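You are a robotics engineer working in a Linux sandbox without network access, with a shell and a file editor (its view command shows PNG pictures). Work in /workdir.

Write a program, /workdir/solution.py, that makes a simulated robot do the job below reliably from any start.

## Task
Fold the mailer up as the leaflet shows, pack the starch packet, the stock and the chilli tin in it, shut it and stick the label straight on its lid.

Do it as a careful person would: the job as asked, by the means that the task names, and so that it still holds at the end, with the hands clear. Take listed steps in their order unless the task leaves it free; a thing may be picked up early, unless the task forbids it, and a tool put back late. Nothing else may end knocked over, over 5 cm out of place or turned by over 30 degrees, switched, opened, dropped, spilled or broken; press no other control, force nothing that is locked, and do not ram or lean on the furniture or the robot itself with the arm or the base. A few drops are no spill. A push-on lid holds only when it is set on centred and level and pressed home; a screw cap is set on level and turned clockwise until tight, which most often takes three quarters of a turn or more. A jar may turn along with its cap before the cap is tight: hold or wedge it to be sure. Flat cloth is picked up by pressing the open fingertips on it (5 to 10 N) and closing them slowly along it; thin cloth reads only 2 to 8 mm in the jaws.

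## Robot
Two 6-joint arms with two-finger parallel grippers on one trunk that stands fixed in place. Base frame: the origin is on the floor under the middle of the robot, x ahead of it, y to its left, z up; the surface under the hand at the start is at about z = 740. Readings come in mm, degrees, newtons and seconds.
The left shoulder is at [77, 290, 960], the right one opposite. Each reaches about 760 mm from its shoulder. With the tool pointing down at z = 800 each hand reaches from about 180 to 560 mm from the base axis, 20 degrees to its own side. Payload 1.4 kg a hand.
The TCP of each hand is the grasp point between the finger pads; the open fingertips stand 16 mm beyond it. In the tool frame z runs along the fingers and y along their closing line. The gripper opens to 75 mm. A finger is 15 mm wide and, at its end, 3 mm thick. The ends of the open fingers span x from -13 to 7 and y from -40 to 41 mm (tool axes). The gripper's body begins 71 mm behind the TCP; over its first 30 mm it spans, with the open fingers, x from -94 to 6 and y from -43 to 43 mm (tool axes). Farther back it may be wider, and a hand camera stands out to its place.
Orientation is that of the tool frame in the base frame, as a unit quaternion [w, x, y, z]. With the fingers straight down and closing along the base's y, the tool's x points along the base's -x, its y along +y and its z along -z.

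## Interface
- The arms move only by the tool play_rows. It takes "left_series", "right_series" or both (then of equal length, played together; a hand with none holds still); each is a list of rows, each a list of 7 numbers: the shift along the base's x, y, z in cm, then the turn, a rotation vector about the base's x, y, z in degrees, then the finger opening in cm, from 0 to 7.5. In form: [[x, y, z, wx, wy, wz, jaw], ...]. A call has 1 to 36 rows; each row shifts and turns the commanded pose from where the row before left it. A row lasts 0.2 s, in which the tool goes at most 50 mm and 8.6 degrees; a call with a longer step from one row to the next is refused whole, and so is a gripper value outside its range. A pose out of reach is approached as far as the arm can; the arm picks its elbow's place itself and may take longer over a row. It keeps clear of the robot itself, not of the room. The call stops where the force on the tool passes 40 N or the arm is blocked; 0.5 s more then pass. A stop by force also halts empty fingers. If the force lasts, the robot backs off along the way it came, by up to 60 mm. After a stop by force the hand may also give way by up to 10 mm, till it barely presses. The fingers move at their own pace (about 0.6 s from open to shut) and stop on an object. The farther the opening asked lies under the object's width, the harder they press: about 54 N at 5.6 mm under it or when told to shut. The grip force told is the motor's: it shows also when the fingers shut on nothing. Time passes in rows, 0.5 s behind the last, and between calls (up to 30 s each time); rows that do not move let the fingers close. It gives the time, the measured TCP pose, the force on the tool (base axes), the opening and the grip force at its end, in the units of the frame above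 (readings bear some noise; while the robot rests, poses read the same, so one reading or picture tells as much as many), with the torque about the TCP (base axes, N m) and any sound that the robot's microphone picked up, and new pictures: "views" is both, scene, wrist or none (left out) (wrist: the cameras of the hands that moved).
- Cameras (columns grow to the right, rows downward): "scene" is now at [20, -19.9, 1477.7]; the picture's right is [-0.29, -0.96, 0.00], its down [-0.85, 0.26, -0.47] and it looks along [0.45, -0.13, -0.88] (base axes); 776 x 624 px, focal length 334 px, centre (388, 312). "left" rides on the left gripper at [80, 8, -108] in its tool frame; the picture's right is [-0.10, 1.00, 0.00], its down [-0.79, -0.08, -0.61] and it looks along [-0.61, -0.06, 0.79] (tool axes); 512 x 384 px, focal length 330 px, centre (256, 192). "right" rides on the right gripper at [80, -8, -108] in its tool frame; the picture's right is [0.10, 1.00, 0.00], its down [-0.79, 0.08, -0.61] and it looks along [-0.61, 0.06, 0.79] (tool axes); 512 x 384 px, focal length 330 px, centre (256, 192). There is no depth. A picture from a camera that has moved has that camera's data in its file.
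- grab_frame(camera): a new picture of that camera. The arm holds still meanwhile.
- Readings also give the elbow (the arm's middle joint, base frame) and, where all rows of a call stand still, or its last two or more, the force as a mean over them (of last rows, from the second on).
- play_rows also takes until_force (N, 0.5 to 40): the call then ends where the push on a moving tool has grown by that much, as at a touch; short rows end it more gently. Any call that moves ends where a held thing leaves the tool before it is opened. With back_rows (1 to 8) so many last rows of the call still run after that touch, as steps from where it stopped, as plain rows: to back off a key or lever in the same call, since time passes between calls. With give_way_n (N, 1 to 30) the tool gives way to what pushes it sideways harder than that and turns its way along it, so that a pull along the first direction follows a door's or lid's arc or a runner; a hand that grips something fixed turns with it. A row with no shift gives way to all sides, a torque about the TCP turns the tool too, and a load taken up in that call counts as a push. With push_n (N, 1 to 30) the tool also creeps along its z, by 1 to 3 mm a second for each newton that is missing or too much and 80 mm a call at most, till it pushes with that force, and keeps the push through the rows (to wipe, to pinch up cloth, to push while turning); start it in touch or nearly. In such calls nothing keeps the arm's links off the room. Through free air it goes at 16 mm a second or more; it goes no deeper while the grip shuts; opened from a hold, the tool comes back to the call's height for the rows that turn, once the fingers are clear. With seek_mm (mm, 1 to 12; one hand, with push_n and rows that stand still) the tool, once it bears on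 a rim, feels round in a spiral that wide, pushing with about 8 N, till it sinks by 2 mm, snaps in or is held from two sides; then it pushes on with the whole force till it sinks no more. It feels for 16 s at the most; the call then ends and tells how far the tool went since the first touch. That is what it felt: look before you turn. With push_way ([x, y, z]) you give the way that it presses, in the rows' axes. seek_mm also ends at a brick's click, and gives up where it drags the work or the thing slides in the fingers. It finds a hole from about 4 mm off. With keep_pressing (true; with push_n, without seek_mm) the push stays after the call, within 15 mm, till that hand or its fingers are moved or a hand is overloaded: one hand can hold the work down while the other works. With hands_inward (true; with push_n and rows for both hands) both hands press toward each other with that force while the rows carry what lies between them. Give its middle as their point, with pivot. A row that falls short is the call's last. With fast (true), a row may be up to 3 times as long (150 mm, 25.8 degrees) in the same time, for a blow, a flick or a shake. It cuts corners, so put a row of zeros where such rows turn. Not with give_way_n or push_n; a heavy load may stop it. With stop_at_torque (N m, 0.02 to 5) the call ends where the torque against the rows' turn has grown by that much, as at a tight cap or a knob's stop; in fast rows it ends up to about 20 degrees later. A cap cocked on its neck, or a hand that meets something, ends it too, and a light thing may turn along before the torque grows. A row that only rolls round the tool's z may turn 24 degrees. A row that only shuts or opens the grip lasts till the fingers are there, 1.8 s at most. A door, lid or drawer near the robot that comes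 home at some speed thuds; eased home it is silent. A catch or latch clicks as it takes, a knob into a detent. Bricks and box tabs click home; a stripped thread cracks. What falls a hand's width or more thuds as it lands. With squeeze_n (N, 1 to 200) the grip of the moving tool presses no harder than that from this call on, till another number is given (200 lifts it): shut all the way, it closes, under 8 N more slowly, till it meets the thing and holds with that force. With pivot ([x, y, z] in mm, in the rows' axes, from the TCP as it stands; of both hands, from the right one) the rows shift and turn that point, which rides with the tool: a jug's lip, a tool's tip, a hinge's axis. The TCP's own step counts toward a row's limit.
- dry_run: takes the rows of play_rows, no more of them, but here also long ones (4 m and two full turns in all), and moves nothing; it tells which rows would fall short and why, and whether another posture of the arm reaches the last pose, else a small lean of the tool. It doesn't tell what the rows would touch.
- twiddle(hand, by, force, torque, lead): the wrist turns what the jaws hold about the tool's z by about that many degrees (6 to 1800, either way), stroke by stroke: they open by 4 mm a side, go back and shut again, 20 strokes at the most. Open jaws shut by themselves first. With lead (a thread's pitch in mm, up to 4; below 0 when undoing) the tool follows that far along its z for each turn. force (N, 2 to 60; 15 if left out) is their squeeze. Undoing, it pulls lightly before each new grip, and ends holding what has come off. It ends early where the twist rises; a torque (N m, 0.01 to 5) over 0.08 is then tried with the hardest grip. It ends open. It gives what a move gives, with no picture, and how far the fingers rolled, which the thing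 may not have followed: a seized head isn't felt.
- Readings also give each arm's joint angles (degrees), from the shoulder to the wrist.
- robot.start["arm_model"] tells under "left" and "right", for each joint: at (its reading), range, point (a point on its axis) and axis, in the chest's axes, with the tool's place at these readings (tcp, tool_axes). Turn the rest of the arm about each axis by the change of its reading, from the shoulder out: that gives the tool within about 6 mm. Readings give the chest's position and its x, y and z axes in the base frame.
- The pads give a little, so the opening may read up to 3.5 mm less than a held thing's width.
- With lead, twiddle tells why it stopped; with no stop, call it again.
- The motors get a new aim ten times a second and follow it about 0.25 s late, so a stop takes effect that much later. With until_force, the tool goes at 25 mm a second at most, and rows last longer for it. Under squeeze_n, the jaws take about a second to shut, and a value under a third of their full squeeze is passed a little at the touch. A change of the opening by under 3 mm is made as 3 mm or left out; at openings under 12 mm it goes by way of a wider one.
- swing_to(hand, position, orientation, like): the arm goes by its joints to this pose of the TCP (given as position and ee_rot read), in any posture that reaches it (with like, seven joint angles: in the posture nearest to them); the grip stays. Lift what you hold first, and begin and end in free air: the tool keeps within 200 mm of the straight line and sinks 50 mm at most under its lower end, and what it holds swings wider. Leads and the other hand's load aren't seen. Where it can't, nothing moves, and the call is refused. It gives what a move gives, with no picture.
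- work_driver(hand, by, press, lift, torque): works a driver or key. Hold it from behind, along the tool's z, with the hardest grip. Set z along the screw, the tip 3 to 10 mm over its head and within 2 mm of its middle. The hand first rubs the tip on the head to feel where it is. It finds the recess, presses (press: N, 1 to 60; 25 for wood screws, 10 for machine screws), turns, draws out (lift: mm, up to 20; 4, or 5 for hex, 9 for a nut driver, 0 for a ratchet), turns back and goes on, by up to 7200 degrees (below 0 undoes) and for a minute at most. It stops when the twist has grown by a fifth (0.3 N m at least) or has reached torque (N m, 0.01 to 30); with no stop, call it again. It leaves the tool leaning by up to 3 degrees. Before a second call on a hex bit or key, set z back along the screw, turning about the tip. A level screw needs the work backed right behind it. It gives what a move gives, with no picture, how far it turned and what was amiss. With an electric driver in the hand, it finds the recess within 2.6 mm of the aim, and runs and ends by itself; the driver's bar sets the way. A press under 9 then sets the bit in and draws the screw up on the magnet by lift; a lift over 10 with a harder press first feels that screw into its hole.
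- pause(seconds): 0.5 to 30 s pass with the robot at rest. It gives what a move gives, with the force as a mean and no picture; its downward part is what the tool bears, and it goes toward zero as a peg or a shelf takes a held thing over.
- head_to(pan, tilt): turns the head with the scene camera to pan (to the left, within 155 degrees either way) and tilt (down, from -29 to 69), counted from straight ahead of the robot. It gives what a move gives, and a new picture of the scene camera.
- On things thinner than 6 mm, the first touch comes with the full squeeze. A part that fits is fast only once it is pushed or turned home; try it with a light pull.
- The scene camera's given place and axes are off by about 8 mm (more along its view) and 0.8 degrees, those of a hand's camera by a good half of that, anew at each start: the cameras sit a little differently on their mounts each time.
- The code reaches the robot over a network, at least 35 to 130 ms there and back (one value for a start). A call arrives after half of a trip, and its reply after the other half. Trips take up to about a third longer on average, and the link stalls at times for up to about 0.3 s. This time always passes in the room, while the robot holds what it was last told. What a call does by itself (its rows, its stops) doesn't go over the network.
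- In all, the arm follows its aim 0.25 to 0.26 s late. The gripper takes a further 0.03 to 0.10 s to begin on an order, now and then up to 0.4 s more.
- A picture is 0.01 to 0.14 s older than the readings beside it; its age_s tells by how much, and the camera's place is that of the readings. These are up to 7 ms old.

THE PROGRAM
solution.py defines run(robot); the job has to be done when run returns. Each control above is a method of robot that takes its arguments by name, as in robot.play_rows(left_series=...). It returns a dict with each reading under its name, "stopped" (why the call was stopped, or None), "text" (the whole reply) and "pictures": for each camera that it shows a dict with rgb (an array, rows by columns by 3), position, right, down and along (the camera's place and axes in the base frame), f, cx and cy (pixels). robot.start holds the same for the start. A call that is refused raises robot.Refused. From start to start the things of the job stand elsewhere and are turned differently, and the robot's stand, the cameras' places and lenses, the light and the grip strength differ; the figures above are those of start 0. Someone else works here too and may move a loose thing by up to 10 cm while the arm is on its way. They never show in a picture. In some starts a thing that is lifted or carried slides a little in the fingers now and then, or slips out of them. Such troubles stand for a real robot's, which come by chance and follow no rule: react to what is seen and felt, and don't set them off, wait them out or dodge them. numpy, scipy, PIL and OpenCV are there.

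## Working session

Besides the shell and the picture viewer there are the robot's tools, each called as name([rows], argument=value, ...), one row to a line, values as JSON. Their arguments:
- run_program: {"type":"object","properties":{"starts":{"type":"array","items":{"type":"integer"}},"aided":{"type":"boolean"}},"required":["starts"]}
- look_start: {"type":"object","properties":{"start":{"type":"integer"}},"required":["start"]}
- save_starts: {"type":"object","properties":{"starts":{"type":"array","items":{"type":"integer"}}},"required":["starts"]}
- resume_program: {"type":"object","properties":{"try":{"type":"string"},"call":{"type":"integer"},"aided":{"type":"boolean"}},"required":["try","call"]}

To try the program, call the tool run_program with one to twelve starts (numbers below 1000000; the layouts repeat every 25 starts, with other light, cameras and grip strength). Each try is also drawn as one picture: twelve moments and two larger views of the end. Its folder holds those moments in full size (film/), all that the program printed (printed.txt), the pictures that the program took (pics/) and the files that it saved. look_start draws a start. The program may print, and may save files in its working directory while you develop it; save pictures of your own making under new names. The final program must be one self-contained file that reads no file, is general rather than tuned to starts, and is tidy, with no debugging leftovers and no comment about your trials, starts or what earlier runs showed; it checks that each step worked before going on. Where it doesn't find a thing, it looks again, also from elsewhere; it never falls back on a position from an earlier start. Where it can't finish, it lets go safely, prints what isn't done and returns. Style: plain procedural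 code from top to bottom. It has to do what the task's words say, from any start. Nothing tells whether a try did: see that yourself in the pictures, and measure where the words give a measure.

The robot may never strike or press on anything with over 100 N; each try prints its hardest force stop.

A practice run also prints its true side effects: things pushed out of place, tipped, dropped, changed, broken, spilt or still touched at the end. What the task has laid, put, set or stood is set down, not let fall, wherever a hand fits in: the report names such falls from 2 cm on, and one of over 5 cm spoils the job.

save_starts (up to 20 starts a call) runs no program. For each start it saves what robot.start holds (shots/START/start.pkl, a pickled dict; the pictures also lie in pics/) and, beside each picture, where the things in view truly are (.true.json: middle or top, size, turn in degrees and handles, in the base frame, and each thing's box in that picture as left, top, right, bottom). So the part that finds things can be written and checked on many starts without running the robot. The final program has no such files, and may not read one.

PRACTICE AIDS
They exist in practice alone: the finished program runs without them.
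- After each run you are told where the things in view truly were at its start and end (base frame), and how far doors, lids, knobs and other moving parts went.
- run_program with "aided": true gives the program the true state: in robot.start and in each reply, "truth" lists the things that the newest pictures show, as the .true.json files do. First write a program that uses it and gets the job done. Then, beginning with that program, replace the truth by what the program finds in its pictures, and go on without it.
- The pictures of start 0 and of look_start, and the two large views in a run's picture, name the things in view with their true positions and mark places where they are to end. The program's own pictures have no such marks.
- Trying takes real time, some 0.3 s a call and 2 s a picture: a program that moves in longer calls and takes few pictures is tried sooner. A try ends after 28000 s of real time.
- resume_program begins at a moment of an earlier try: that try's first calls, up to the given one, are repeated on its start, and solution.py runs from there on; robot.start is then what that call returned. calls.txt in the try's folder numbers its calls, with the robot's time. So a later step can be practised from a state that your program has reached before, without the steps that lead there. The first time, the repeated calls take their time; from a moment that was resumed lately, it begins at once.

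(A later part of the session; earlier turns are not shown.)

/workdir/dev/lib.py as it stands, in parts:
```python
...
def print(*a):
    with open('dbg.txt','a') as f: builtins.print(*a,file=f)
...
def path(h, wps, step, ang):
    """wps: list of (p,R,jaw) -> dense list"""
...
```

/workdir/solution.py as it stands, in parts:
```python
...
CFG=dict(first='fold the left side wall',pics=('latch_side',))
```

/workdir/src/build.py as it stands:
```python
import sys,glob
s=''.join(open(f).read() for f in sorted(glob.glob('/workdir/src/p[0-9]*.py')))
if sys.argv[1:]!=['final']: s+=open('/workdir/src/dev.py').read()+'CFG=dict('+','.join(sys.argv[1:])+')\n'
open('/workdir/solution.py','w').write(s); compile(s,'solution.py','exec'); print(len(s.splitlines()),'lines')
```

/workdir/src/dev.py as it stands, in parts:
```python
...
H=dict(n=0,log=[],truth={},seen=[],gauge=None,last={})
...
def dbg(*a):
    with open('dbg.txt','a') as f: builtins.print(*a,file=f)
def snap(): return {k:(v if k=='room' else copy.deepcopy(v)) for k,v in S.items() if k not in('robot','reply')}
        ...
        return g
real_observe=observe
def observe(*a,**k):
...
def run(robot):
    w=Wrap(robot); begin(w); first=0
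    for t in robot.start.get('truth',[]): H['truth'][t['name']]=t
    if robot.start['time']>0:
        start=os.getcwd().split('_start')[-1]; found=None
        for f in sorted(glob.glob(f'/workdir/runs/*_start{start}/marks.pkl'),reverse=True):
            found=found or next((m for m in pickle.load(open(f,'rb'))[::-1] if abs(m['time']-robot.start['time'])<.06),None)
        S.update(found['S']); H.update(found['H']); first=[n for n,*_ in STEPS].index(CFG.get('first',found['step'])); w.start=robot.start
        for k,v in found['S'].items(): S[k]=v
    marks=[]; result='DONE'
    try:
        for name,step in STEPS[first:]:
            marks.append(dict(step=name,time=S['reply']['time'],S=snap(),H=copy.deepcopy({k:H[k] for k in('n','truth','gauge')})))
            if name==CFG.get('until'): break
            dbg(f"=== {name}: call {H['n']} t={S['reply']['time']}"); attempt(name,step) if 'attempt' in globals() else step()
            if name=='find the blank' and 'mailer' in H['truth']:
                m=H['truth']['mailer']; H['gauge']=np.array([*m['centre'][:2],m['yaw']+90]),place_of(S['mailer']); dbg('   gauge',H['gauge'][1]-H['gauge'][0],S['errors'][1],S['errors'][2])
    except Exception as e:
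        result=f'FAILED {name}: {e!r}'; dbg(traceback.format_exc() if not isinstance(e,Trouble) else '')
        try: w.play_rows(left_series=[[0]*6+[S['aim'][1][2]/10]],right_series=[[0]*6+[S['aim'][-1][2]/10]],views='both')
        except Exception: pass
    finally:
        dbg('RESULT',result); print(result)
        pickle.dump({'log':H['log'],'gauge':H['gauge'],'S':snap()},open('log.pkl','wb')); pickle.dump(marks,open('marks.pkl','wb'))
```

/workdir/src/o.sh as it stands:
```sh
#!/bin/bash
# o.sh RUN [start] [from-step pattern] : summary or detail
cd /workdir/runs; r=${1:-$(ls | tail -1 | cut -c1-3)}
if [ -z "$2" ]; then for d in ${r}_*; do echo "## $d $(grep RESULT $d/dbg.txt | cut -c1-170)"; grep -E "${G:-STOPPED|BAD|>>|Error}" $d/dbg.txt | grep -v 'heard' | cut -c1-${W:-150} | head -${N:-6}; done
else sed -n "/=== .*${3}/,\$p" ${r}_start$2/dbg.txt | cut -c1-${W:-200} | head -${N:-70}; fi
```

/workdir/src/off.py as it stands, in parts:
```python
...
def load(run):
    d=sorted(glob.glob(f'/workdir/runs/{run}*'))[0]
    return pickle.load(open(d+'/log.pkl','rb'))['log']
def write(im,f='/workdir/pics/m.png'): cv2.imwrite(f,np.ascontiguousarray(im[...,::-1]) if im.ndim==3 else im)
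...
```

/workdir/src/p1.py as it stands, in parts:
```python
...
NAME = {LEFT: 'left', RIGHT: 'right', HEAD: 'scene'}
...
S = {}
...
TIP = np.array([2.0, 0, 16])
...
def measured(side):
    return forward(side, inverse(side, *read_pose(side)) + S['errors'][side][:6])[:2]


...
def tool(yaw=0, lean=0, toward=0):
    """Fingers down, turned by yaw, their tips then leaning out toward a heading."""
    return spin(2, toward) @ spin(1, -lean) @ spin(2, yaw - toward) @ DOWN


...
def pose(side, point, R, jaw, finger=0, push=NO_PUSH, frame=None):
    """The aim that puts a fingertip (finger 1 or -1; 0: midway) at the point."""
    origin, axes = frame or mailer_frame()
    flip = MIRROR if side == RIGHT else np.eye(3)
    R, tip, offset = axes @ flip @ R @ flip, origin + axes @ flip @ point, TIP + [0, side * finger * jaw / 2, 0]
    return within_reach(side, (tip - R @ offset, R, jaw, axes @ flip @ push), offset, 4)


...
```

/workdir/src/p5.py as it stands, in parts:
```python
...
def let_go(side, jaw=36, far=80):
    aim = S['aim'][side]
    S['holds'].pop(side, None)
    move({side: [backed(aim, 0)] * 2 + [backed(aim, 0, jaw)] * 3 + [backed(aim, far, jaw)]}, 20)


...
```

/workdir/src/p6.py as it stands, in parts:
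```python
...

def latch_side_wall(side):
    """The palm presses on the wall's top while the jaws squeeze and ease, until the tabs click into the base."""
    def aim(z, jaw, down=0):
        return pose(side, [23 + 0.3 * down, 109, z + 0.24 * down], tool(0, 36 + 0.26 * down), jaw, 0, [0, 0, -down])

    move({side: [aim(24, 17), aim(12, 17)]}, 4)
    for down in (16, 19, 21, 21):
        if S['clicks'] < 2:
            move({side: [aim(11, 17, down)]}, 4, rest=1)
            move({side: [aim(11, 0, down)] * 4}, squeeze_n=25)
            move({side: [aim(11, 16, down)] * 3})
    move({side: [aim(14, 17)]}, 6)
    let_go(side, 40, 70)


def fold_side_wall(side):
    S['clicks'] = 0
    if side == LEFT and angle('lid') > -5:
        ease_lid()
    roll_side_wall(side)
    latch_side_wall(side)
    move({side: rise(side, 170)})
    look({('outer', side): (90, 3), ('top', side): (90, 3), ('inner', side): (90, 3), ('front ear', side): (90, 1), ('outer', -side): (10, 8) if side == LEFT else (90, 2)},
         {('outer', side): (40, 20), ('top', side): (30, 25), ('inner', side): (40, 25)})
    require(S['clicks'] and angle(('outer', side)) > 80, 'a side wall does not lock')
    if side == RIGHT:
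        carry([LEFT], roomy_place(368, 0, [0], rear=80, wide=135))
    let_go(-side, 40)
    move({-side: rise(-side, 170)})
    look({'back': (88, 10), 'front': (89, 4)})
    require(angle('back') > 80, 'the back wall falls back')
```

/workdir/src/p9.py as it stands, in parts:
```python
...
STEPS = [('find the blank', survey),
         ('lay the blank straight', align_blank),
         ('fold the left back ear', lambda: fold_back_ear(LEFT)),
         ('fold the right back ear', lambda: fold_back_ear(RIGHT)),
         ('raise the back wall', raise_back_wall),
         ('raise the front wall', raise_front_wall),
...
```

resume_program(try="063_start7", call=109, aided=true)

```text
start 7: the program ran to its end; ended at 362 s after 30 calls; force stops 0; side effects: kit box right back ear is still touched; picture: runs/065_start7/film.png
truly, at the start (base frame, mm): mailer middle [407.0, 20.0, 741.0], turned -102.0 degrees; starch packet middle [406.0, 382.0, 754.0], turned -80.0 degrees; mailer inside top [410.0, 19.0, 743.0], turned -102.0 degrees; stock middle [495.0, 393.0, 754.0], turned -80.0 degrees; chilli tin middle [316.0, 370.0, 754.0], turned -83.0 degrees; label middle [415.0, -372.0, 815.0], turned -76.0 degrees; mailer left front ear middle [341.0, 175.0, 741.0], turned to -0.0 degrees (shut 90.0, open 0.0); label feeder middle [450.0, -363.0, 777.0], turned -76.0 degrees; mailer left wall top middle [447.0, 205.0, 741.0], turned to 0.0 degrees (shut 90.0, open 0.0); mailer left inner wall middle [455.0, 244.0, 741.0], turned to 0.0 degrees (shut 90.0, open 0.0); mailer left outer wall middle [439.0, 166.0, 741.0], turned to 0.0 degrees (shut 90.0, open 0.0); white goods tray middle [403.0, 381.0, 747.0], turned -83.0 degrees; mailer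 right inner wall middle [358.0, -204.0, 741.0], turned to 0.0 degrees (shut 90.0, open 0.0); mailer front wall middle [311.0, 41.0, 741.0], turned to 0.0 degrees (shut 90.0, open 0.0); mailer right wall top middle [366.0, -166.0, 741.0], turned to 0.0 degrees (shut 90.0, open 0.0); mailer left back ear middle [530.0, 134.0, 741.0], turned to 0.0 degrees (shut 90.0, open 0.0)
truly, at the end (base frame, mm): mailer middle [412.0, 13.0, 742.0], turned -89.0 degrees; starch packet middle [406.0, 382.0, 754.0], turned -80.0 degrees; mailer inside top [416.0, 13.0, 743.0], turned -89.0 degrees; stock middle [495.0, 393.0, 754.0], turned -80.0 degrees; chilli tin middle [316.0, 370.0, 754.0], turned -83.0 degrees; mailer right back ear middle [447.0, -97.0, 776.0], turned to 90.4 degrees (shut 90.0, open 0.0); mailer right front ear middle [376.0, -100.0, 779.0], turned to 85.5 degrees (shut 90.0, open 0.0); mailer right outer wall middle [414.0, -136.0, 750.0], turned to 13.3 degrees (shut 90.0, open 0.0); mailer right wall top middle [414.0, -175.0, 759.0], turned to -0.0 degrees (shut 90.0, open 0.0); mailer right lid wing middle [480.0, -116.0, 874.0], turned to 0.0 degrees (shut 90.0, open 0.0); mailer back wall middle [473.0, 13.0, 778.0], turned to 91.3 degrees (shut 90.0, open 0.0); mailer right inner wall middle [415.0, -213.0, 768.0], turned to 0.0 degrees (shut 90.0, open 0.0); mailer lid middle [479.0, 13.0, 874.0], turned to -7.5 degrees (shut 90.0, open 0.0); mailer front wall middle [347.0, 12.0, 778.0], turned to 84.1 degrees (shut 90.0, open 0.0); mailer left wall top middle [410.0, 171.0, 802.0], turned to 41.0 degrees (shut 90.0, open 0.0); mailer left lid wing middle [478.0, 143.0, 874.0], turned to -1.4 degrees (shut 90.0, open 0.0)
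truly, parts that move: mailer left front ear turns from 90 (shut) to 0 (open) degrees: -0 at the start, -0 to 91.5 on the way, 87.8 at the end; mailer left wall top turns from 90 (shut) to 0 (open) degrees: 0 at the start, -0.1 to 71.8 on the way, 41 at the end; mailer left inner wall turns from 90 (shut) to 0 (open) degrees: 0 at the start, 0 to 123.3 on the way, 70.2 at the end; mailer left outer wall turns from 90 (shut) to 0 (open) degrees: 0 at the start, 0 to 90.5 on the way, 80 at the end; mailer right inner wall turns from 90 (shut) to 0 (open) degrees: 0 at the start, 0 to 0 on the way, 0 at the end; mailer front wall turns from 90 (shut) to 0 (open) degrees: 0 at the start, 0 to 84.1 on the way, 84.1 at the end; mailer right wall top turns from 90 (shut) to 0 (open) degrees: 0 at the start, 0 to 0 on the way, -0 at the end; mailer left back ear turns from 90 (shut) to 0 (open) degrees: 0 at the start, 0 to 95 on the way, 89.5 at the end
FAILED fold the left side wall: Trouble('a side wall does not lock')
```

```bash
cd /workdir && N=90 src/o.sh 065 7 "left side" | tail -n +12
```

```text
#119 fold_side_wall/roll_side_wall:976 L[13 106 71]e[1 8 -3]F[-4 4 5]w61 M[3 2 -3] LO=90 LT=37 LI=60
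#120 fold_side_wall/roll_side_wall:977 L[12 103 30]e[-1 8 -3]F[-1 -1 2]w35 R[30 -111 38]e[-3 1 -2]F[-3 -1 17]w2.1 M[3 2 -3] LFE=92 LBE=95 LI=116
#121 fold_side_wall/roll_side_wall:978 L[12 110 21]e[-2 6 -3]F[1 1 3]w8.8 M[3 2 -2] LBE=90 LT=56 LI=123
#122 fold_side_wall/latch_side_wall:986 L[16 108 17]e[-1 1 5]F[-2 0 7]w17 M[3 2 -2] LT=50 LI=122
#123 fold_side_wall/latch_side_wall:989 L[14 108 15]e[-8 0 0]F[-1 -2 24]w17 M[3 2 -2] LO=90 LT=56 LI=116
#124 fold_side_wall/latch_side_wall:990 L[14 111 15]e[-7 3 0]F[1 0 23]w8.8 M[3 2 -2] LT=66 LI=114
#125 fold_side_wall/latch_side_wall:991 L[16 108 16]e[-5 0 1]F[-1 -1 21]w16 M[3 2 -2] LT=68 LI=106
#126 fold_side_wall/latch_side_wall:989 L[14 108 14]e[-9 1 -2]F[0 0 25]w16 M[3 2 -2] LT=72 LI=102
#127 fold_side_wall/latch_side_wall:990 L[13 109 13]e[-10 1 -2]F[-1 1 27]w13 M[3 2 -2] LT=70 LI=106
#128 fold_side_wall/latch_side_wall:991 L[14 109 14]e[-9 1 -2]F[-1 0 26]w16 M[3 2 -2] LT=71 LI=105
#129 fold_side_wall/latch_side_wall:989 L[12 110 11]e[-11 2 -5]F[-1 1 28]w16 M[3 2 -2]
#130 fold_side_wall/latch_side_wall:990 L[12 111 11]e[-12 3 -5]F[0 2 27]w8.8 M[3 2 -2] LT=70 LI=110
#131 fold_side_wall/latch_side_wall:991 L[12 108 12]e[-11 0 -4]F[0 0 26]w16 M[3 2 -2] LI=107
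#132 fold_side_wall/latch_side_wall:989 L[12 108 12]e[-11 0 -4]F[0 1 26]w16 M[3 2 -2]
#133 fold_side_wall/latch_side_wall:990 L[12 111 11]e[-11 3 -5]F[-1 3 26]w8.8 M[3 2 -2] LI=110
#134 fold_side_wall/latch_side_wall:991 L[12 109 11]e[-11 1 -5]F[-1 2 25]w16 M[3 2 -2] LT=72 LI=103
#135 fold_side_wall/latch_side_wall:992 L[17 108 17]e[0 0 3]F[-2 1 1]w16 M[3 2 -2] LT=67 LI=107
#136 latch_side_wall/let_go:722 L[-16 108 70]e[4 0 0]F[4 -1 -1]w40 M[1 1 -1] LFE=88 LO=80 LT=42 LI=77
#137 fold_side_wall:1002 L[-19 109 156]e[1 1 0]F[1 0 -2]w40 M[1 1 -1] LI=70
#138 fold_side_wall/look:621 L[-53 214 180]e[1 1 0]F[-3 -1 0]w51 M[1 1 -1]
   see q=0.71 at [407.   1.   1.] err[ 2.2 -0.9  0.8] RO-11 1.4s

#139 <module>:74 L[-52 214 180]e[1 1 0]F[-2 0 -1]w51 R[29 -111 37]e[-2 1 -3]F[-2 0 16]w2.1 M[-2 1 -1]
RESULT FAILED fold the left side wall: Trouble('a side wall does not lock')
```

```bash
cd /workdir && ls runs | tr '\n' ' ' | cut -c1-100; for r in 036 037 041; do echo "## $r"; python3 - <<E
import pickle,glob,numpy as np
d=glob.glob('/workdir/runs/${r}_*')[0]
L=pickle.load(open(d+'/log.pkl','rb'))
L=L['log'] if isinstance(L,dict) else L
T={}
for l in L:
    r=l['r'] if 'r' in l else l
    for t in r.get('truth',[]): T[t['name']]=t
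    s='right' if '$r'=='041' else 'left'
    g=lambda n:T.get('mailer '+s+' '+n,{}).get('now')
    if g('inner wall') and g('inner wall')>80: print(l.get('n'),np.round(r[s+'_position']),r[s+'_wrist_force'],r[s+'_width'],r[s+'_finger_force'],g('outer wall'),g('wall top'),g('inner wall'),r.get('heard'), T.get('mailer back wall',{}).get('now'),T.get('mailer front wall',{}).get('now'))
E
done; python3 src/m.py 065_start7 123,126,130,131,133,134 l 3 1
```

```text
003_start1 004_start1 005_start1 006_start1 007_start2 008_start2 009_start2 010_start2 011_start2 0
## 036
105 [393.  88. 786.] [-0.3, 1.6, 10.0] 8.6 54.1 90.3 70.3 109.8 None 90.3 85.9
106 [434.  90. 786.] [-1.5, 0.5, 1.2] 18.7 0.0 89.9 69.3 109.5 None 90.3 85.9
107 [432.  89. 772.] [-2.0, 0.7, 20.3] 15.8 0.8 89.9 69.7 109.0 None 90.3 85.9
108 [425.  92. 762.] [-0.7, 0.2, 34.1] 15.8 0.3 89.9 70.0 108.7 None 90.3 85.9
109 [438.  85. 776.] [-0.6, 0.8, 3.5] 8.3 54.1 90.0 69.2 110.9 None 90.1 85.9
110 [438.  84. 775.] [-1.3, 2.3, 9.2] 8.3 53.6 90.3 69.4 110.7 None 90.3 85.9
111 [376.  99. 808.] [3.3, -1.9, -1.7] 40.3 0.0 89.8 69.7 106.8 None 90.3 85.1
112 [377.  99. 878.] [1.4, -1.1, -1.2] 40.3 0.0 89.7 69.7 106.8 None 90.3 85.1
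## 037
105 [393.  88. 786.] [-0.3, 1.6, 10.0] 8.6 54.1 90.3 70.3 109.8 None 90.3 85.9
106 [434.  90. 786.] [-1.5, 0.5, 1.2] 18.7 0.0 89.9 69.3 109.5 None 90.3 85.9
107 [432.  89. 772.] [-2.0, 0.7, 20.3] 15.8 0.8 89.9 69.7 109.0 None 90.3 85.9
108 [432.  88. 772.] [-1.6, 1.3, 22.0] 13.0 7.2 90.4 68.7 110.1 None 90.3 85.9
109 [432.  87. 772.] [-2.0, 2.1, 20.7] 10.1 12.9 90.4 68.7 110.2 None 90.3 85.9
110 [431.  87. 771.] [-2.0, 2.8, 20.2] 9.0 24.5 90.3 72.4 107.7 None 90.3 85.9
111 [431.  87. 771.] [-1.5, 1.9, 20.1] 9.0 24.7 90.3 73.6 106.6 None 90.3 85.9
112 [432.  87. 769.] [-1.1, -0.3, 18.6] 13.0 0.0 89.7 91.6 88.8 click, click 90.3 88.0
113 [432.  88. 769.] [-1.4, 1.6, 19.5] 9.4 9.1 90.3 91.6 88.8 None 90.3 88.0
114 [432.  88. 769.] [-1.1, 0.2, 19.1] 12.6 0.2 89.6 91.8 88.3 None 90.3 88.1
115 [432.  88. 769.] [-1.9, 1.4, 19.2] 9.0 29.9 90.3 91.9 88.4 None 90.3 88.1
116 [435.  88. 772.] [-3.0, 2.5, 5.7] 9.0 30.0 90.3 91.9 88.5 None 90.3 88.1
117 [393.  92. 822.] [2.2, -1.2, -2.0] 40.0 0.0 89.6 91.2 88.2 None 90.3 88.1
118 [392.  93. 893.] [1.0, 1.9, -2.3] 40.0 0.1 89.6 91.2 88.2 None 90.3 88.1
119 [391.  93. 892.] [0.2, 0.1, -1.8] 40.0 0.0 89.6 91.2 88.2 None 90.3 88.1
120 [391.  93. 893.] [0.2, 0.5, -0.7] 40.0 0.2 89.6 91.2 88.2 None 90.3 88.1
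121 [388. 197. 948.] [-3.5, 0.0, -0.9] 49.0 0.1 89.6 91.2 88.2 None 90.3 88.1
## 041
133 [ 383. -123.  784.] [-1.9, -1.6, 7.4] 8.6 32.0 90.2 71.5 108.6 None 88.3 87.6
134 [ 424. -126.  785.] [-0.8, -0.2, 2.0] 17.6 0.1 89.7 78.3 101.0 None 88.3 87.6
135 [ 422. -128.  768.] [0.4, 1.3, 18.4] 14.8 0.5 89.6 91.6 87.8 click, click 88.4 87.6
136 [ 421. -126.  767.] [-0.8, -0.7, 18.4] 9.0 29.2 90.3 92.3 88.1 None 88.4 87.6
137 [ 421. -126.  768.] [-1.0, -0.3, 18.1] 13.3 0.3 89.7 92.1 87.4 None 88.4 87.6
138 [ 421. -126.  767.] [-1.4, -0.2, 18.3] 9.0 29.8 90.3 92.7 87.7 None 88.5 87.6
139 [ 421. -126.  767.] [-1.8, -0.5, 16.5] 13.0 0.1 89.6 92.4 87.0 None 88.5 87.6
140 [ 421. -126.  767.] [-3.8, -2.0, 18.0] 9.0 24.6 90.3 93.2 87.2 None 88.5 87.6
141 [ 422. -126.  767.] [-1.7, 1.1, 16.0] 13.0 0.1 89.6 92.9 86.5 None 88.5 87.6
142 [ 423. -126.  770.] [-0.2, 1.3, 1.0] 13.0 0.2 89.6 92.9 86.5 None 88.6 87.6
143 [ 382. -123.  825.] [2.2, 0.7, -1.7] 40.0 0.0 89.6 92.9 86.5 None 88.6 88.6
144 [ 384. -124.  911.] [1.7, 0.6, -1.4] 40.0 0.1 89.6 92.9 86.5 None 88.7 88.6
145 [ 384. -124.  911.] [0.5, 0.6, -0.8] 40.0 0.1 89.6 92.8 86.6 None 88.7 88.9
146 [ 366. -227.  947.] [-2.8, -0.2, -1.3] 50.0 0.0 89.6 92.8 86.6 None 88.7 88.9
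```

View /workdir/pics/m.png

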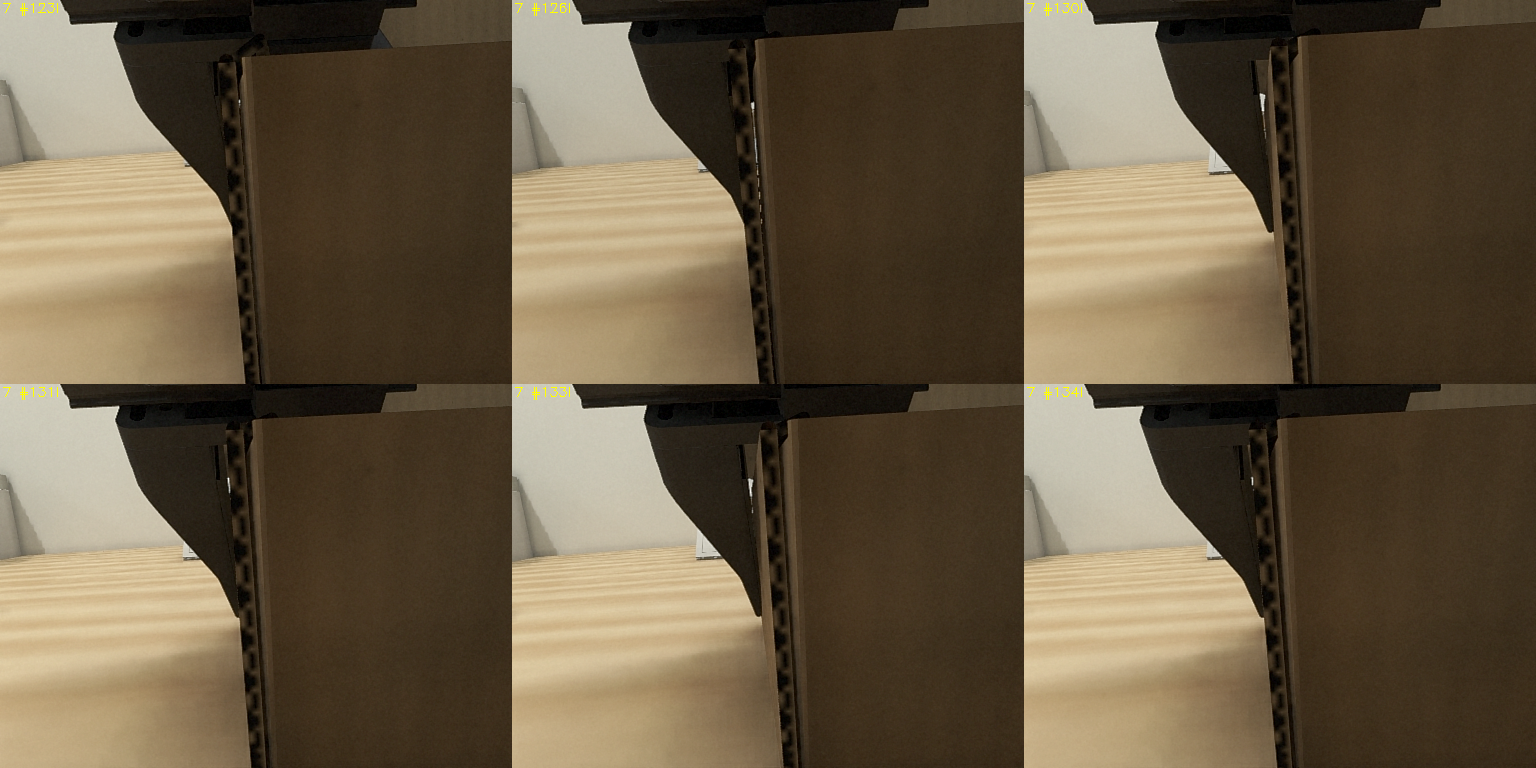

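```bash
cd /workdir && cat > /tmp/a.py <<'E'
import sys; sys.path.insert(0,'/workdir/src')
from off import *
d=pickle.load(open(glob.glob('/workdir/runs/'+sys.argv[1]+'*')[0]+'/log.pkl','rb')); S.update(d['S']); side=1 if sys.argv[2]=='l' else -1; n=NAME[side]; T={}
for l in d['log']:
    r=S['reply']=l['r']
    for t in r.get('truth',[]): T[t['name']]=t
    if sys.argv[3] not in l['where']: continue
    p,R=measured(side); a=l['aim'][side]; g=lambda k:T.get('mailer '+k,{}).get('now')
    print(l['n'],p+R@TIP,'lean %.1f side %.1f'%(np.degrees(np.arctan2(R[0,2],-R[2,2])),np.degrees(np.arcsin(R[2,1]))),'aim %.1f'%np.degrees(np.arctan2(a[1][0,2],-a[1][2,2])),'palm',p+R@[6,0,-71],r[n+'_wrist_force'],r[n+'_width'],r[n+'_finger_force'],g(n+' outer wall'),g(n+' wall top'),g(n+' inner wall'),g('front wall'),r.get('heard'))
E
python3 /tmp/a.py 065 l latch
```

```text
122 [425.2 110.8 756.6] lean 35.7 side 0.2 aim 36.0 palm [371.2 110.5 824.9] [-1.8, 0.2, 6.7] 16.8 1.5 90.3 50.4 122.0 83.9 None
123 [422.9 110.3 754.9] lean 38.0 side -0.2 aim 40.2 palm [366.2 110.6 820.9] [-0.6, -2.0, 24.2] 16.8 0.7 89.9 56.5 115.7 83.9 None
124 [423.1 113.6 754.7] lean 38.7 side 0.5 aim 40.2 palm [365.7 113.4 820.1] [1.2, -0.4, 22.6] 8.8 28.5 90.1 65.5 114.4 83.9 None
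125 [425.2 110.5 755.8] lean 38.9 side -0.1 aim 40.2 palm [367.5 110.7 821. ] [-0.6, -0.7, 20.6] 15.7 0.1 89.7 67.5 106.3 83.9 None
126 [422.3 110.9 753.9] lean 39.1 side -0.0 aim 40.9 palm [364.4 111.1 818.9] [-0.4, -0.2, 25.1] 15.7 0.5 89.6 71.8 102.2 83.9 None
127 [422.  111.9 753.5] lean 39.0 side -0.1 aim 40.9 palm [364.1 112.2 818.6] [-1.4, 1.4, 27.4] 12.9 21.7 89.7 70.3 105.5 83.9 None
128 [422.4 111.2 754. ] lean 39.4 side 0.2 aim 40.9 palm [364.1 111.3 818.7] [-1.1, 0.5, 26.2] 15.7 1.0 89.7 70.7 105.1 83.9 None
129 [420.8 112.3 750.9] lean 39.1 side 0.2 aim 41.5 palm [362.8 112.5 815.9] [-0.9, 0.9, 27.5] 15.7 0.1 89.7 70.7 105.1 83.9 None
130 [420.5 113.8 751. ] lean 39.0 side 0.2 aim 41.5 palm [362.7 114.6 816.1] [0.5, 2.2, 26.7] 8.8 21.7 90.0 69.7 110.4 83.9 None
131 [420.9 110.5 751.6] lean 39.3 side -0.3 aim 41.5 palm [362.7 111.6 816.3] [-0.1, 0.1, 25.5] 15.7 0.0 89.8 70.0 107.4 83.9 None
132 [420.9 110.5 751.6] lean 39.3 side -0.3 aim 41.5 palm [362.7 111.6 816.3] [0.2, 1.1, 25.8] 15.7 0.2 89.8 70.1 107.3 83.9 None
133 [420.9 113.9 750.8] lean 39.1 side 0.3 aim 41.5 palm [362.8 114.9 815.8] [-0.9, 2.7, 26.4] 8.8 30.9 90.0 69.6 110.5 83.9 None
134 [420.9 111.4 751. ] lean 39.2 side 0.0 aim 41.5 palm [362.8 112.4 815.9] [-1.3, 1.9, 25.3] 15.7 0.4 89.6 71.7 102.7 83.9 None
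135 [425.9 110.6 757.4] lean 35.9 side -0.2 aim 36.0 palm [371.6 110.3 825.5] [-2.0, 1.4, 0.6] 15.7 0.5 89.7 67.1 107.0 83.9 None
136 [388.5 109.5 810.4] lean 36.3 side -0.2 aim 36.0 palm [333.8 109.1 878.1] [3.9, -1.2, -1.2] 39.9 0.4 80.0 42.3 76.7 83.9 None
```

```bash
cd /workdir && python3 - <<'E'
s=open('src/dev.py').read()
s=s.replace("real_observe=observe","""marks=[]
def mark(name): marks.append(dict(step=name,time=S['reply']['time'],S=snap(),H=copy.deepcopy({k:H[k] for k in('n','truth','gauge')})))
real_move=move
def move(*a,**k):
    if not marks or marks[-1]['time']!=S['reply']['time']: mark(marks[-1]['step'] if marks else '')
    return real_move(*a,**k)
real_observe=observe""")
s=s.replace("""    marks=[]; result='DONE'
    try:
""","""    result='DONE'
    try:
        if 'pre' in CFG: name='pre'; dbg('=== pre'); exec(CFG['pre'])
""")
s=s.replace("""marks.append(dict(step=name,time=S['reply']['time'],S=snap(),H=copy.deepcopy({k:H[k] for k in('n','truth','gauge')})))
            if name==""","""mark(name)
            if name==""")
s=s.replace("first=[n for n,*_ in STEPS].index(CFG.get('first',found['step']))","first=([n for n,*_ in STEPS]+['end']).index(CFG.get('first',found['step']))")
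open('src/dev.py','w').write(s)
s=open('src/p6.py').read()
a=s.index('def latch_side_wall'); b=s.index('def fold_side_wall')
s=s[:a]+'''def latch_side_wall(side):
    """The palm presses on the wall's top while the jaws squeeze lightly, until the tabs click into the base."""
    def aim(z, jaw, down=0):
        return pose(side, [23 + 0.3 * down, 109, z + 0.24 * down], tool(0, 37 + 0.26 * down), jaw, 0, [0, 0, -down])

    move({side: [aim(24, 17), aim(15, 17)]}, 4)
    for squeeze, down in ((7, 20), (12, 21), (5, 21), (20, 21)):
        if S['clicks'] < 2:
            move({side: [aim(14, 0)] * 6}, squeeze_n=squeeze)
            move({side: [aim(12, 0, down)]}, 4, rest=2)
            move({side: [aim(12, 15, down)] * 3})
            move({side: [aim(14, 16)]}, 15)
    let_go(side, 40, 70)


'''+s[b:]
open('src/p6.py','w').write(s)
E
python3 src/build.py "first='fold the left side wall'" "pics=('latch_side',)"
```

```text
1142 lines
```

resume_program(try="063_start7", call=109, aided=true)

```text
start 7: the program ran to its end; ended at 460 s after 66 calls; force stops 0; side effects: none; picture: runs/066_start7/film.png
truly, at the start (base frame, mm): mailer middle [407.0, 20.0, 741.0], turned -102.0 degrees; starch packet middle [406.0, 382.0, 754.0], turned -80.0 degrees; mailer inside top [410.0, 19.0, 743.0], turned -102.0 degrees; stock middle [495.0, 393.0, 754.0], turned -80.0 degrees; chilli tin middle [316.0, 370.0, 754.0], turned -83.0 degrees; label middle [415.0, -372.0, 815.0], turned -76.0 degrees; mailer left front ear middle [341.0, 175.0, 741.0], turned to -0.0 degrees (shut 90.0, open 0.0); label feeder middle [450.0, -363.0, 777.0], turned -76.0 degrees; mailer left wall top middle [447.0, 205.0, 741.0], turned to 0.0 degrees (shut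 90.0, open 0.0); mailer left inner wall middle [455.0, 244.0, 741.0], turned to 0.0 degrees (shut 90.0, open 0.0); mailer left outer wall middle [439.0, 166.0, 741.0], turned to 0.0 degrees (shut 90.0, open 0.0); white goods tray middle [403.0, 381.0, 747.0], turned -83.0 degrees; mailer right inner wall middle [358.0, -204.0, 741.0], turned to 0.0 degrees (shut 90.0, open 0.0); mailer front wall middle [311.0, 41.0, 741.0], turned to 0.0 degrees (shut 90.0, open 0.0); mailer right wall top middle [366.0, -166.0, 741.0], turned to 0.0 degrees (shut 90.0, open 0.0); mailer left back ear middle [530.0, 134.0, 741.0], turned to 0.0 degrees (shut 90.0, open 0.0)
truly, at the end (base frame, mm): mailer middle [378.0, 13.0, 741.0], turned -89.0 degrees; starch packet middle [406.0, 382.0, 754.0], turned -80.0 degrees; mailer inside top [382.0, 13.0, 743.0], turned -89.0 degrees; stock middle [495.0, 393.0, 754.0], turned -80.0 degrees; chilli tin middle [316.0, 370.0, 754.0], turned -83.0 degrees; label middle [415.0, -372.0, 815.0], turned -76.0 degrees; mailer left lid wing middle [445.0, 144.0, 874.0], turned to -1.3 degrees (shut 90.0, open 0.0); mailer right lid wing middle [450.0, -115.0, 874.0], turned to 0.0 degrees (shut 90.0, open 0.0); mailer left wall top middle [375.0, 123.0, 815.0], turned to 87.2 degrees (shut 90.0, open 0.0); mailer right wall top middle [380.0, -97.0, 815.0], turned to 90.0 degrees (shut 90.0, open 0.0); mailer left front ear middle [341.0, 122.0, 777.0], turned to 89.5 degrees (shut 90.0, open 0.0); mailer right front ear middle [345.0, -98.0, 777.0], turned to 89.5 degrees (shut 90.0, open 0.0); mailer left outer wall middle [375.0, 126.0, 778.0], turned to 89.6 degrees (shut 90.0, open 0.0); mailer right outer wall middle [380.0, -101.0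, 778.0], turned to 89.6 degrees (shut 90.0, open 0.0); mailer left inner wall middle [376.0, 119.0, 779.0], turned to 92.3 degrees (shut 90.0, open 0.0); mailer right inner wall middle [380.0, -93.0, 779.0], turned to 89.4 degrees (shut 90.0, open 0.0)
truly, parts that move: mailer left front ear turns from 90 (shut) to 0 (open) degrees: -0 at the start, -0 to 91.5 on the way, 89.5 at the end; mailer left wall top turns from 90 (shut) to 0 (open) degrees: 0 at the start, -0.1 to 89.2 on the way, 87.2 at the end; mailer left inner wall turns from 90 (shut) to 0 (open) degrees: 0 at the start, 0 to 123.5 on the way, 92.3 at the end; mailer left outer wall turns from 90 (shut) to 0 (open) degrees: 0 at the start, 0 to 90.4 on the way, 89.6 at the end; mailer right inner wall turns from 90 (shut) to 0 (open) degrees: 0 at the start, -1.6 to 109.9 on the way, 89.4 at the end; mailer front wall turns from 90 (shut) to 0 (open) degrees: 0 at the start, 0 to 89.1 on the way, 89.1 at the end; mailer right wall top turns from 90 (shut) to 0 (open) degrees: 0 at the start, -2.1 to 99.4 on the way, 90 at the end; mailer left back ear turns from 90 (shut) to 0 (open) degrees: 0 at the start, 0 to 94.8 on the way, 89.6 at the end
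DONE
```

```bash
cd /workdir && src/o.sh 066; python3 /tmp/a.py 066 l latch | cut -c1-170 | head -20
```

```text
## 066_start7 RESULT DONE
122 [425.5 110.8 758.1] lean 37.0 side -0.1 aim 37.0 palm [369.9 110.6 825.1] [-0.6, -1.2, 4.1] 16.8 0.9 90.3 50.6 121.7 83.9 None
123 [425.6 113.4 757.7] lean 37.1 side 0.8 aim 37.0 palm [370.  112.2 824.7] [-1.9, 1.6, 2.8] 9.8 6.5 90.4 56.9 121.7 83.9 None
124 [420.  113.  752.3] lean 39.3 side -0.2 aim 42.2 palm [361.9 112.8 817.2] [2.7, -3.5, 27.9] 9.4 5.4 90.0 68.9 111.1 83.9 None
125 [419.8 111.6 751.2] lean 39.7 side -0.2 aim 42.2 palm [361.1 112.1 815.6] [-1.1, 0.3, 26.5] 15.0 0.8 89.6 71.7 102.5 83.9 None
126 [428.  111.2 757.6] lean 37.5 side -0.3 aim 37.0 palm [371.9 110.7 824.1] [-1.5, -0.3, 1.3] 15.4 1.1 89.8 66.3 108.4 83.9 None
127 [427.8 112.8 757. ] lean 37.2 side 0.6 aim 37.0 palm [372.  111.3 823.9] [-4.4, 1.5, 3.9] 9.1 12.7 90.2 66.5 113.4 83.9 None
128 [420.4 112.6 751. ] lean 38.5 side -0.3 aim 42.5 palm [363.1 112.8 816.6] [7.3, -4.4, 28.9] 9.1 11.7 89.9 70.7 109.3 83.9 None
129 [421.1 111.2 751.1] lean 39.8 side -0.5 aim 42.5 palm [362.3 111.6 815.3] [1.5, -1.3, 28.2] 15.0 0.1 89.8 69.9 108.7 83.9 None
130 [427.4 111.  758.6] lean 37.3 side -0.0 aim 37.0 palm [371.5 110.1 825.4] [-0.4, 0.5, 2.1] 15.4 0.9 89.8 65.1 109.4 83.9 None
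131 [426.6 111.8 758.1] lean 37.1 side 0.3 aim 37.0 palm [371.  110.9 825.1] [-4.3, 1.6, 2.7] 9.1 9.4 90.2 65.3 114.6 83.9 None
132 [420.2 112.7 750.8] lean 39.0 side -0.0 aim 42.5 palm [362.4 112.4 815.9] [4.5, -3.0, 28.6] 9.4 5.7 89.9 70.7 109.4 83.9 None
133 [421.9 110.9 751.4] lean 40.4 side -0.7 aim 42.5 palm [362.4 111.5 815. ] [-0.2, -1.3, 24.7] 15.4 0.0 89.7 89.2 91.2 83.9 click, click
134 [426.6 111.2 756.7] lean 37.1 side -0.5 aim 37.0 palm [370.9 110.9 823.6] [-3.1, 1.9, 1.1] 15.4 0.0 89.6 88.7 90.7 83.9 None
135 [384.  109.5 809.9] lean 37.1 side -0.0 aim 37.0 palm [328.4 109.2 876.9] [3.0, -1.1, -2.4] 40.2 0.1 89.6 88.7 90.7 83.9 None
152 [394.9 114.3 775.7] lean 21.2 side -0.2 aim 22.0 palm [359.7 115.  855.4] [-1.5, 1.5, 17.4] 8.8 59.5 89.8 88.2 92.1 88.2 None
153 [394.9 114.3 775.7] lean 21.2 side -0.2 aim 22.0 palm [359.7 115.  855.4] [-2.1, 0.3, 17.8] 8.8 60.4 89.8 88.3 92.1 88.2 None
154 [395.  114.2 775.7] lean 21.3 side -0.2 aim 22.0 palm [359.7 114.9 855.3] [-1.2, 1.2, 17.5] 8.8 60.7 89.8 88.3 92.1 88.2 None
155 [395.  114.2 775.7] lean 21.3 side -0.2 aim 22.0 palm [359.7 114.9 855.3] [-2.2, 0.4, 17.3] 8.8 59.9 89.8 88.3 92.1 88.2 None
156 [395.  114.3 775.8] lean 21.3 side -0.1 aim 22.0 palm [359.7 114.8 855.4] [-2.8, 0.3, 18.0] 8.8 60.0 89.9 88.3 92.1 88.2 None
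157 [395.  114.3 775.8] lean 21.3 side -0.1 aim 22.0 palm [359.7 114.8 855.4] [-1.6, 0.8, 17.7] 8.8 59.9 89.9 88.3 92.1 88.2 None
```

```bash
cd /workdir && N=90 W=150 src/o.sh 066 7 "hold the left" | cut -d' ' -f1,3-; python3 /tmp/a.py 066 r latch | cut -c1-170 | tail -n +15
```

```text
=== the left side wall: call 140 t=371.2
#141 L[-11 106 112]e[-1 -3 2]F[2 0 1]w43 M[0 0 0]
#142 L[-11 111 38]e[-1 1 -2]F[0 -1 1]w8.8 M[0 -1 0] LO=90 LI=92
#143 L[-11 112 36]e[-3 1 -4]F[-1 0 16]w8.8 R[-49 -212 184]e[1 3 4]F[-2 1 0]w50 M[0 -1 1]
=== the right side wall: call 143 t=379.0
#144 L[-14 116 31]e[-5 2 -6]F[1 0 15]w8.8 R[-44 -230 184]e[1 3 4]F[-3 0 -1]w50 M[-1 16 0]t31 LO=90 RO=3
#145 R[22 -317 121]e[0 1 -2]F[0 -2 2]w64 M[-1 17 0]t32 LI=92
#146 R[22 -236 120]e[0 -3 0]F[1 -2 0]w64 M[-1 17 0]t32 RO=7
#147 L[-12 112 36]e[-3 2 -4]F[-2 0 18]w8.8 R[22 -187 67]e[0 -2 -3]F[1 -2 1]w64 M[-1 -1 0]t1 RO=57 RT=4 RI=3
#148 R[20 -124 80]e[-2 -1 -2]F[-1 -3 2]w64 M[-1 -1 0]t1 RFE=90 RO=90 RT=11 RI=8
#149 R[22 -108 67]e[0 -10 -7]F[-1 -2 2]w61 M[-1 -1 0] LT=88 LI=92 RT=90
#150 R[20 -104 28]e[-2 -9 -4]F[-1 0 2]w35 M[-1 -1 0] RT=99 RI=58
#151 R[19 -104 25]e[-2 0 1]F[-2 -2 9]w21 M[0 -1 0] RT=83 RI=84
#152 R[22 -107 26]e[-2 2 11]F[-4 -1 11]w18 M[0 0 0] RT=76 RI=94
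#153 R[21 -107 25]e[-1 2 11]F[-7 -2 10]w18 M[1 0 0] RT=76
#154 R[17 -109 11]e[-12 0 -6]F[3 4 27]w18 M[1 0 0] RO=89 RT=77
#155 R[16 -109 10]e[-12 0 -6]F[2 3 28]w18 M[1 0 0]
#156 R[24 -107 18]e[2 2 4]F[-5 -2 4]w19 M[1 0 0] RI=94
#157 R[24 -107 18]e[2 2 4]F[-4 -2 5]w18 M[1 0 0] RT=76 RI=95
#158 R[17 -108 10]e[-12 1 -7]F[4 3 27]w18 M[1 0 0]
#159 R[17 -107 11]e[-12 2 -6]F[5 3 27]w18 M[1 0 0]
#160 R[26 -107 20]e[4 2 6]F[-4 -1 7]w18 M[1 0 0] RO=90 RT=74 RI=97
#161 R[26 -107 20]e[4 2 6]F[-5 -2 5]w18 M[1 0 0]
#162 R[19 -108 10]e[-10 1 -7]F[4 3 27]w17 M[1 0 0] RT=75
#163 R[19 -108 10]e[-10 1 -7]F[4 4 28]w17 M[1 0 0]
#164 R[28 -107 19]e[6 2 5]F[-4 -3 4]w17 M[1 0 0] RT=74 RI=98
#165 R[26 -111 20]e[6 -1 6]F[-2 -2 4]w9 M[1 0 1] RT=70 RI=110
#166 R[19 -111 11]e[-8 -2 -6]F[6 5 27]w9 M[1 0 1] RT=83 RI=97
  >> heard click, click
#167 R[20 -110 11]e[-7 -1 -6]F[2 2 26]w15 M[1 0 1] RT=90 RI=90
#168 R[27 -108 19]e[4 0 5]F[-1 0 2]w15 M[1 0 0]
#169 R[-18 -110 69]e[2 -1 -1]F[2 0 -2]w40 M[1 0 0]
#170 R[-18 -109 156]e[2 0 0]F[0 -1 -3]w40 M[1 0 0]
#171 R[-49 -216 178]e[1 -1 -2]F[-4 -1 -1]w50 M[1 0 0]
  see q=0.77 at [407.   2.  -0.] err[ 0.6 -0.5  0.6] LT+5 1.3s
#172 L[-12 110 38]e[0 3 -2]F[0 0 3]w8.8 R[-17 -215 178]e[1 -1 -2]F[-3 0 -1]w50 M[-37 0 0]
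#173 L[-43 110 113]e[-2 3 -1]F[1 0 -1]w40 M[1 3 0] LT=87
#174 L[-42 110 154]e[-1 2 -1]F[-2 2 -2]w40 M[1 3 0]
#175 L[-51 215 178]e[0 2 -2]F[-2 0 0]w51 R[-51 -216 180]e[-1 2 0]F[2 0 0]w50 M[1 3 0]
  see q=0.79 at [370.   2.   0.] err[-0.3 -0.3  0.3] LT+6 0.9s
RESULT
152 [ 425.5 -104.6  765.7] lean 36.9 side 0.6 aim 37.0 palm [ 370.1 -104.9  832.9] [-4.2, -1.4, 11.3] 18.2 12.0 90.3 76.1 93.6 88.2 None
153 [ 426.1 -104.5  764.8] lean 37.1 side 0.3 aim 37.0 palm [ 370.4 -104.3  831.8] [-6.7, -2.1, 10.0] 18.5 7.3 90.1 76.5 93.4 88.2 None
154 [ 421.3 -106.4  750.7] lean 39.1 side 0.1 aim 42.2 palm [ 363.3 -106.3  815.6] [3.1, 4.4, 27.1] 18.5 3.4 89.3 77.0 93.9 88.2 None
155 [ 421.2 -106.4  750.5] lean 39.2 side 0.2 aim 42.2 palm [ 363.1 -106.5  815.3] [1.7, 2.6, 27.8] 18.5 4.2 89.3 77.2 93.6 88.2 None
156 [ 429.1 -104.3  758.2] lean 37.2 side 0.9 aim 37.0 palm [ 373.4 -104.7  825.1] [-4.6, -2.2, 3.8] 18.9 5.7 89.3 76.8 94.0 88.2 None
157 [ 429.2 -104.5  758.3] lean 37.2 side 0.9 aim 37.0 palm [ 373.4 -104.7  825.2] [-3.8, -2.3, 5.3] 18.2 8.0 89.4 75.9 95.4 88.2 None
158 [ 421.9 -105.   750.4] lean 39.0 side 1.0 aim 42.5 palm [ 364.  -105.9  815.4] [4.3, 3.0, 27.3] 17.5 9.6 89.3 76.2 95.2 88.2 None
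159 [ 421.9 -104.8  750.9] lean 39.2 side 1.0 aim 42.5 palm [ 363.9 -105.7  815.8] [4.7, 3.3, 27.3] 17.5 8.7 89.3 76.2 95.2 88.2 None
160 [ 431.2 -104.7  759.6] lean 37.7 side 0.7 aim 37.0 palm [ 374.9 -104.4  826. ] [-4.1, -1.3, 7.2] 17.5 8.5 89.7 74.4 97.3 88.2 None
161 [ 431.2 -104.8  759.5] lean 37.6 side 0.6 aim 37.0 palm [ 374.9 -104.4  826. ] [-4.7, -2.4, 5.0] 17.5 7.6 89.6 74.4 97.4 88.2 None
162 [ 423.7 -105.   750.5] lean 39.3 side 0.8 aim 42.5 palm [ 365.6 -105.5  815.3] [4.4, 2.9, 26.7] 17.1 5.3 89.4 75.1 96.9 88.2 None
163 [ 423.7 -105.   750.5] lean 39.3 side 0.8 aim 42.5 palm [ 365.6 -105.5  815.3] [4.2, 3.6, 27.7] 17.1 5.9 89.4 75.1 96.9 88.2 None
164 [ 433.1 -104.7  759.5] lean 38.0 side 0.5 aim 37.0 palm [ 376.4 -104.   825.6] [-3.7, -2.9, 4.0] 17.1 6.7 89.4 74.4 97.7 88.2 None
165 [ 433.1 -108.   759.7] lean 38.0 side -0.2 aim 37.0 palm [ 376.4 -106.4  825.8] [-2.0, -1.5, 4.5] 9.1 16.8 90.1 70.1 109.9 88.2 None
166 [ 425.5 -108.3  751.1] lean 39.5 side 0.0 aim 42.5 palm [ 367.1 -108.   815.7] [6.0, 4.9, 27.4] 9.1 16.5 89.7 83.3 97.1 88.2 click, click
167 [ 426.7 -107.2  751.3] lean 40.8 side 0.2 aim 42.5 palm [ 366.8 -107.3  814.5] [1.9, 2.4, 26.3] 14.7 0.0 89.6 90.0 89.5 88.2 None
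168 [ 431.6 -106.1  758.6] lean 37.4 side 0.1 aim 37.0 palm [ 375.6 -105.5  825.3] [-1.3, -0.1, 2.0] 15.0 0.5 89.6 90.0 89.4 88.2 None
169 [ 386.9 -106.4  808.8] lean 37.1 side 0.0 aim 37.0 palm [ 331.2 -105.8  875.8] [1.6, 0.1, -2.5] 39.9 0.1 89.6 90.0 89.4 88.2 None
```

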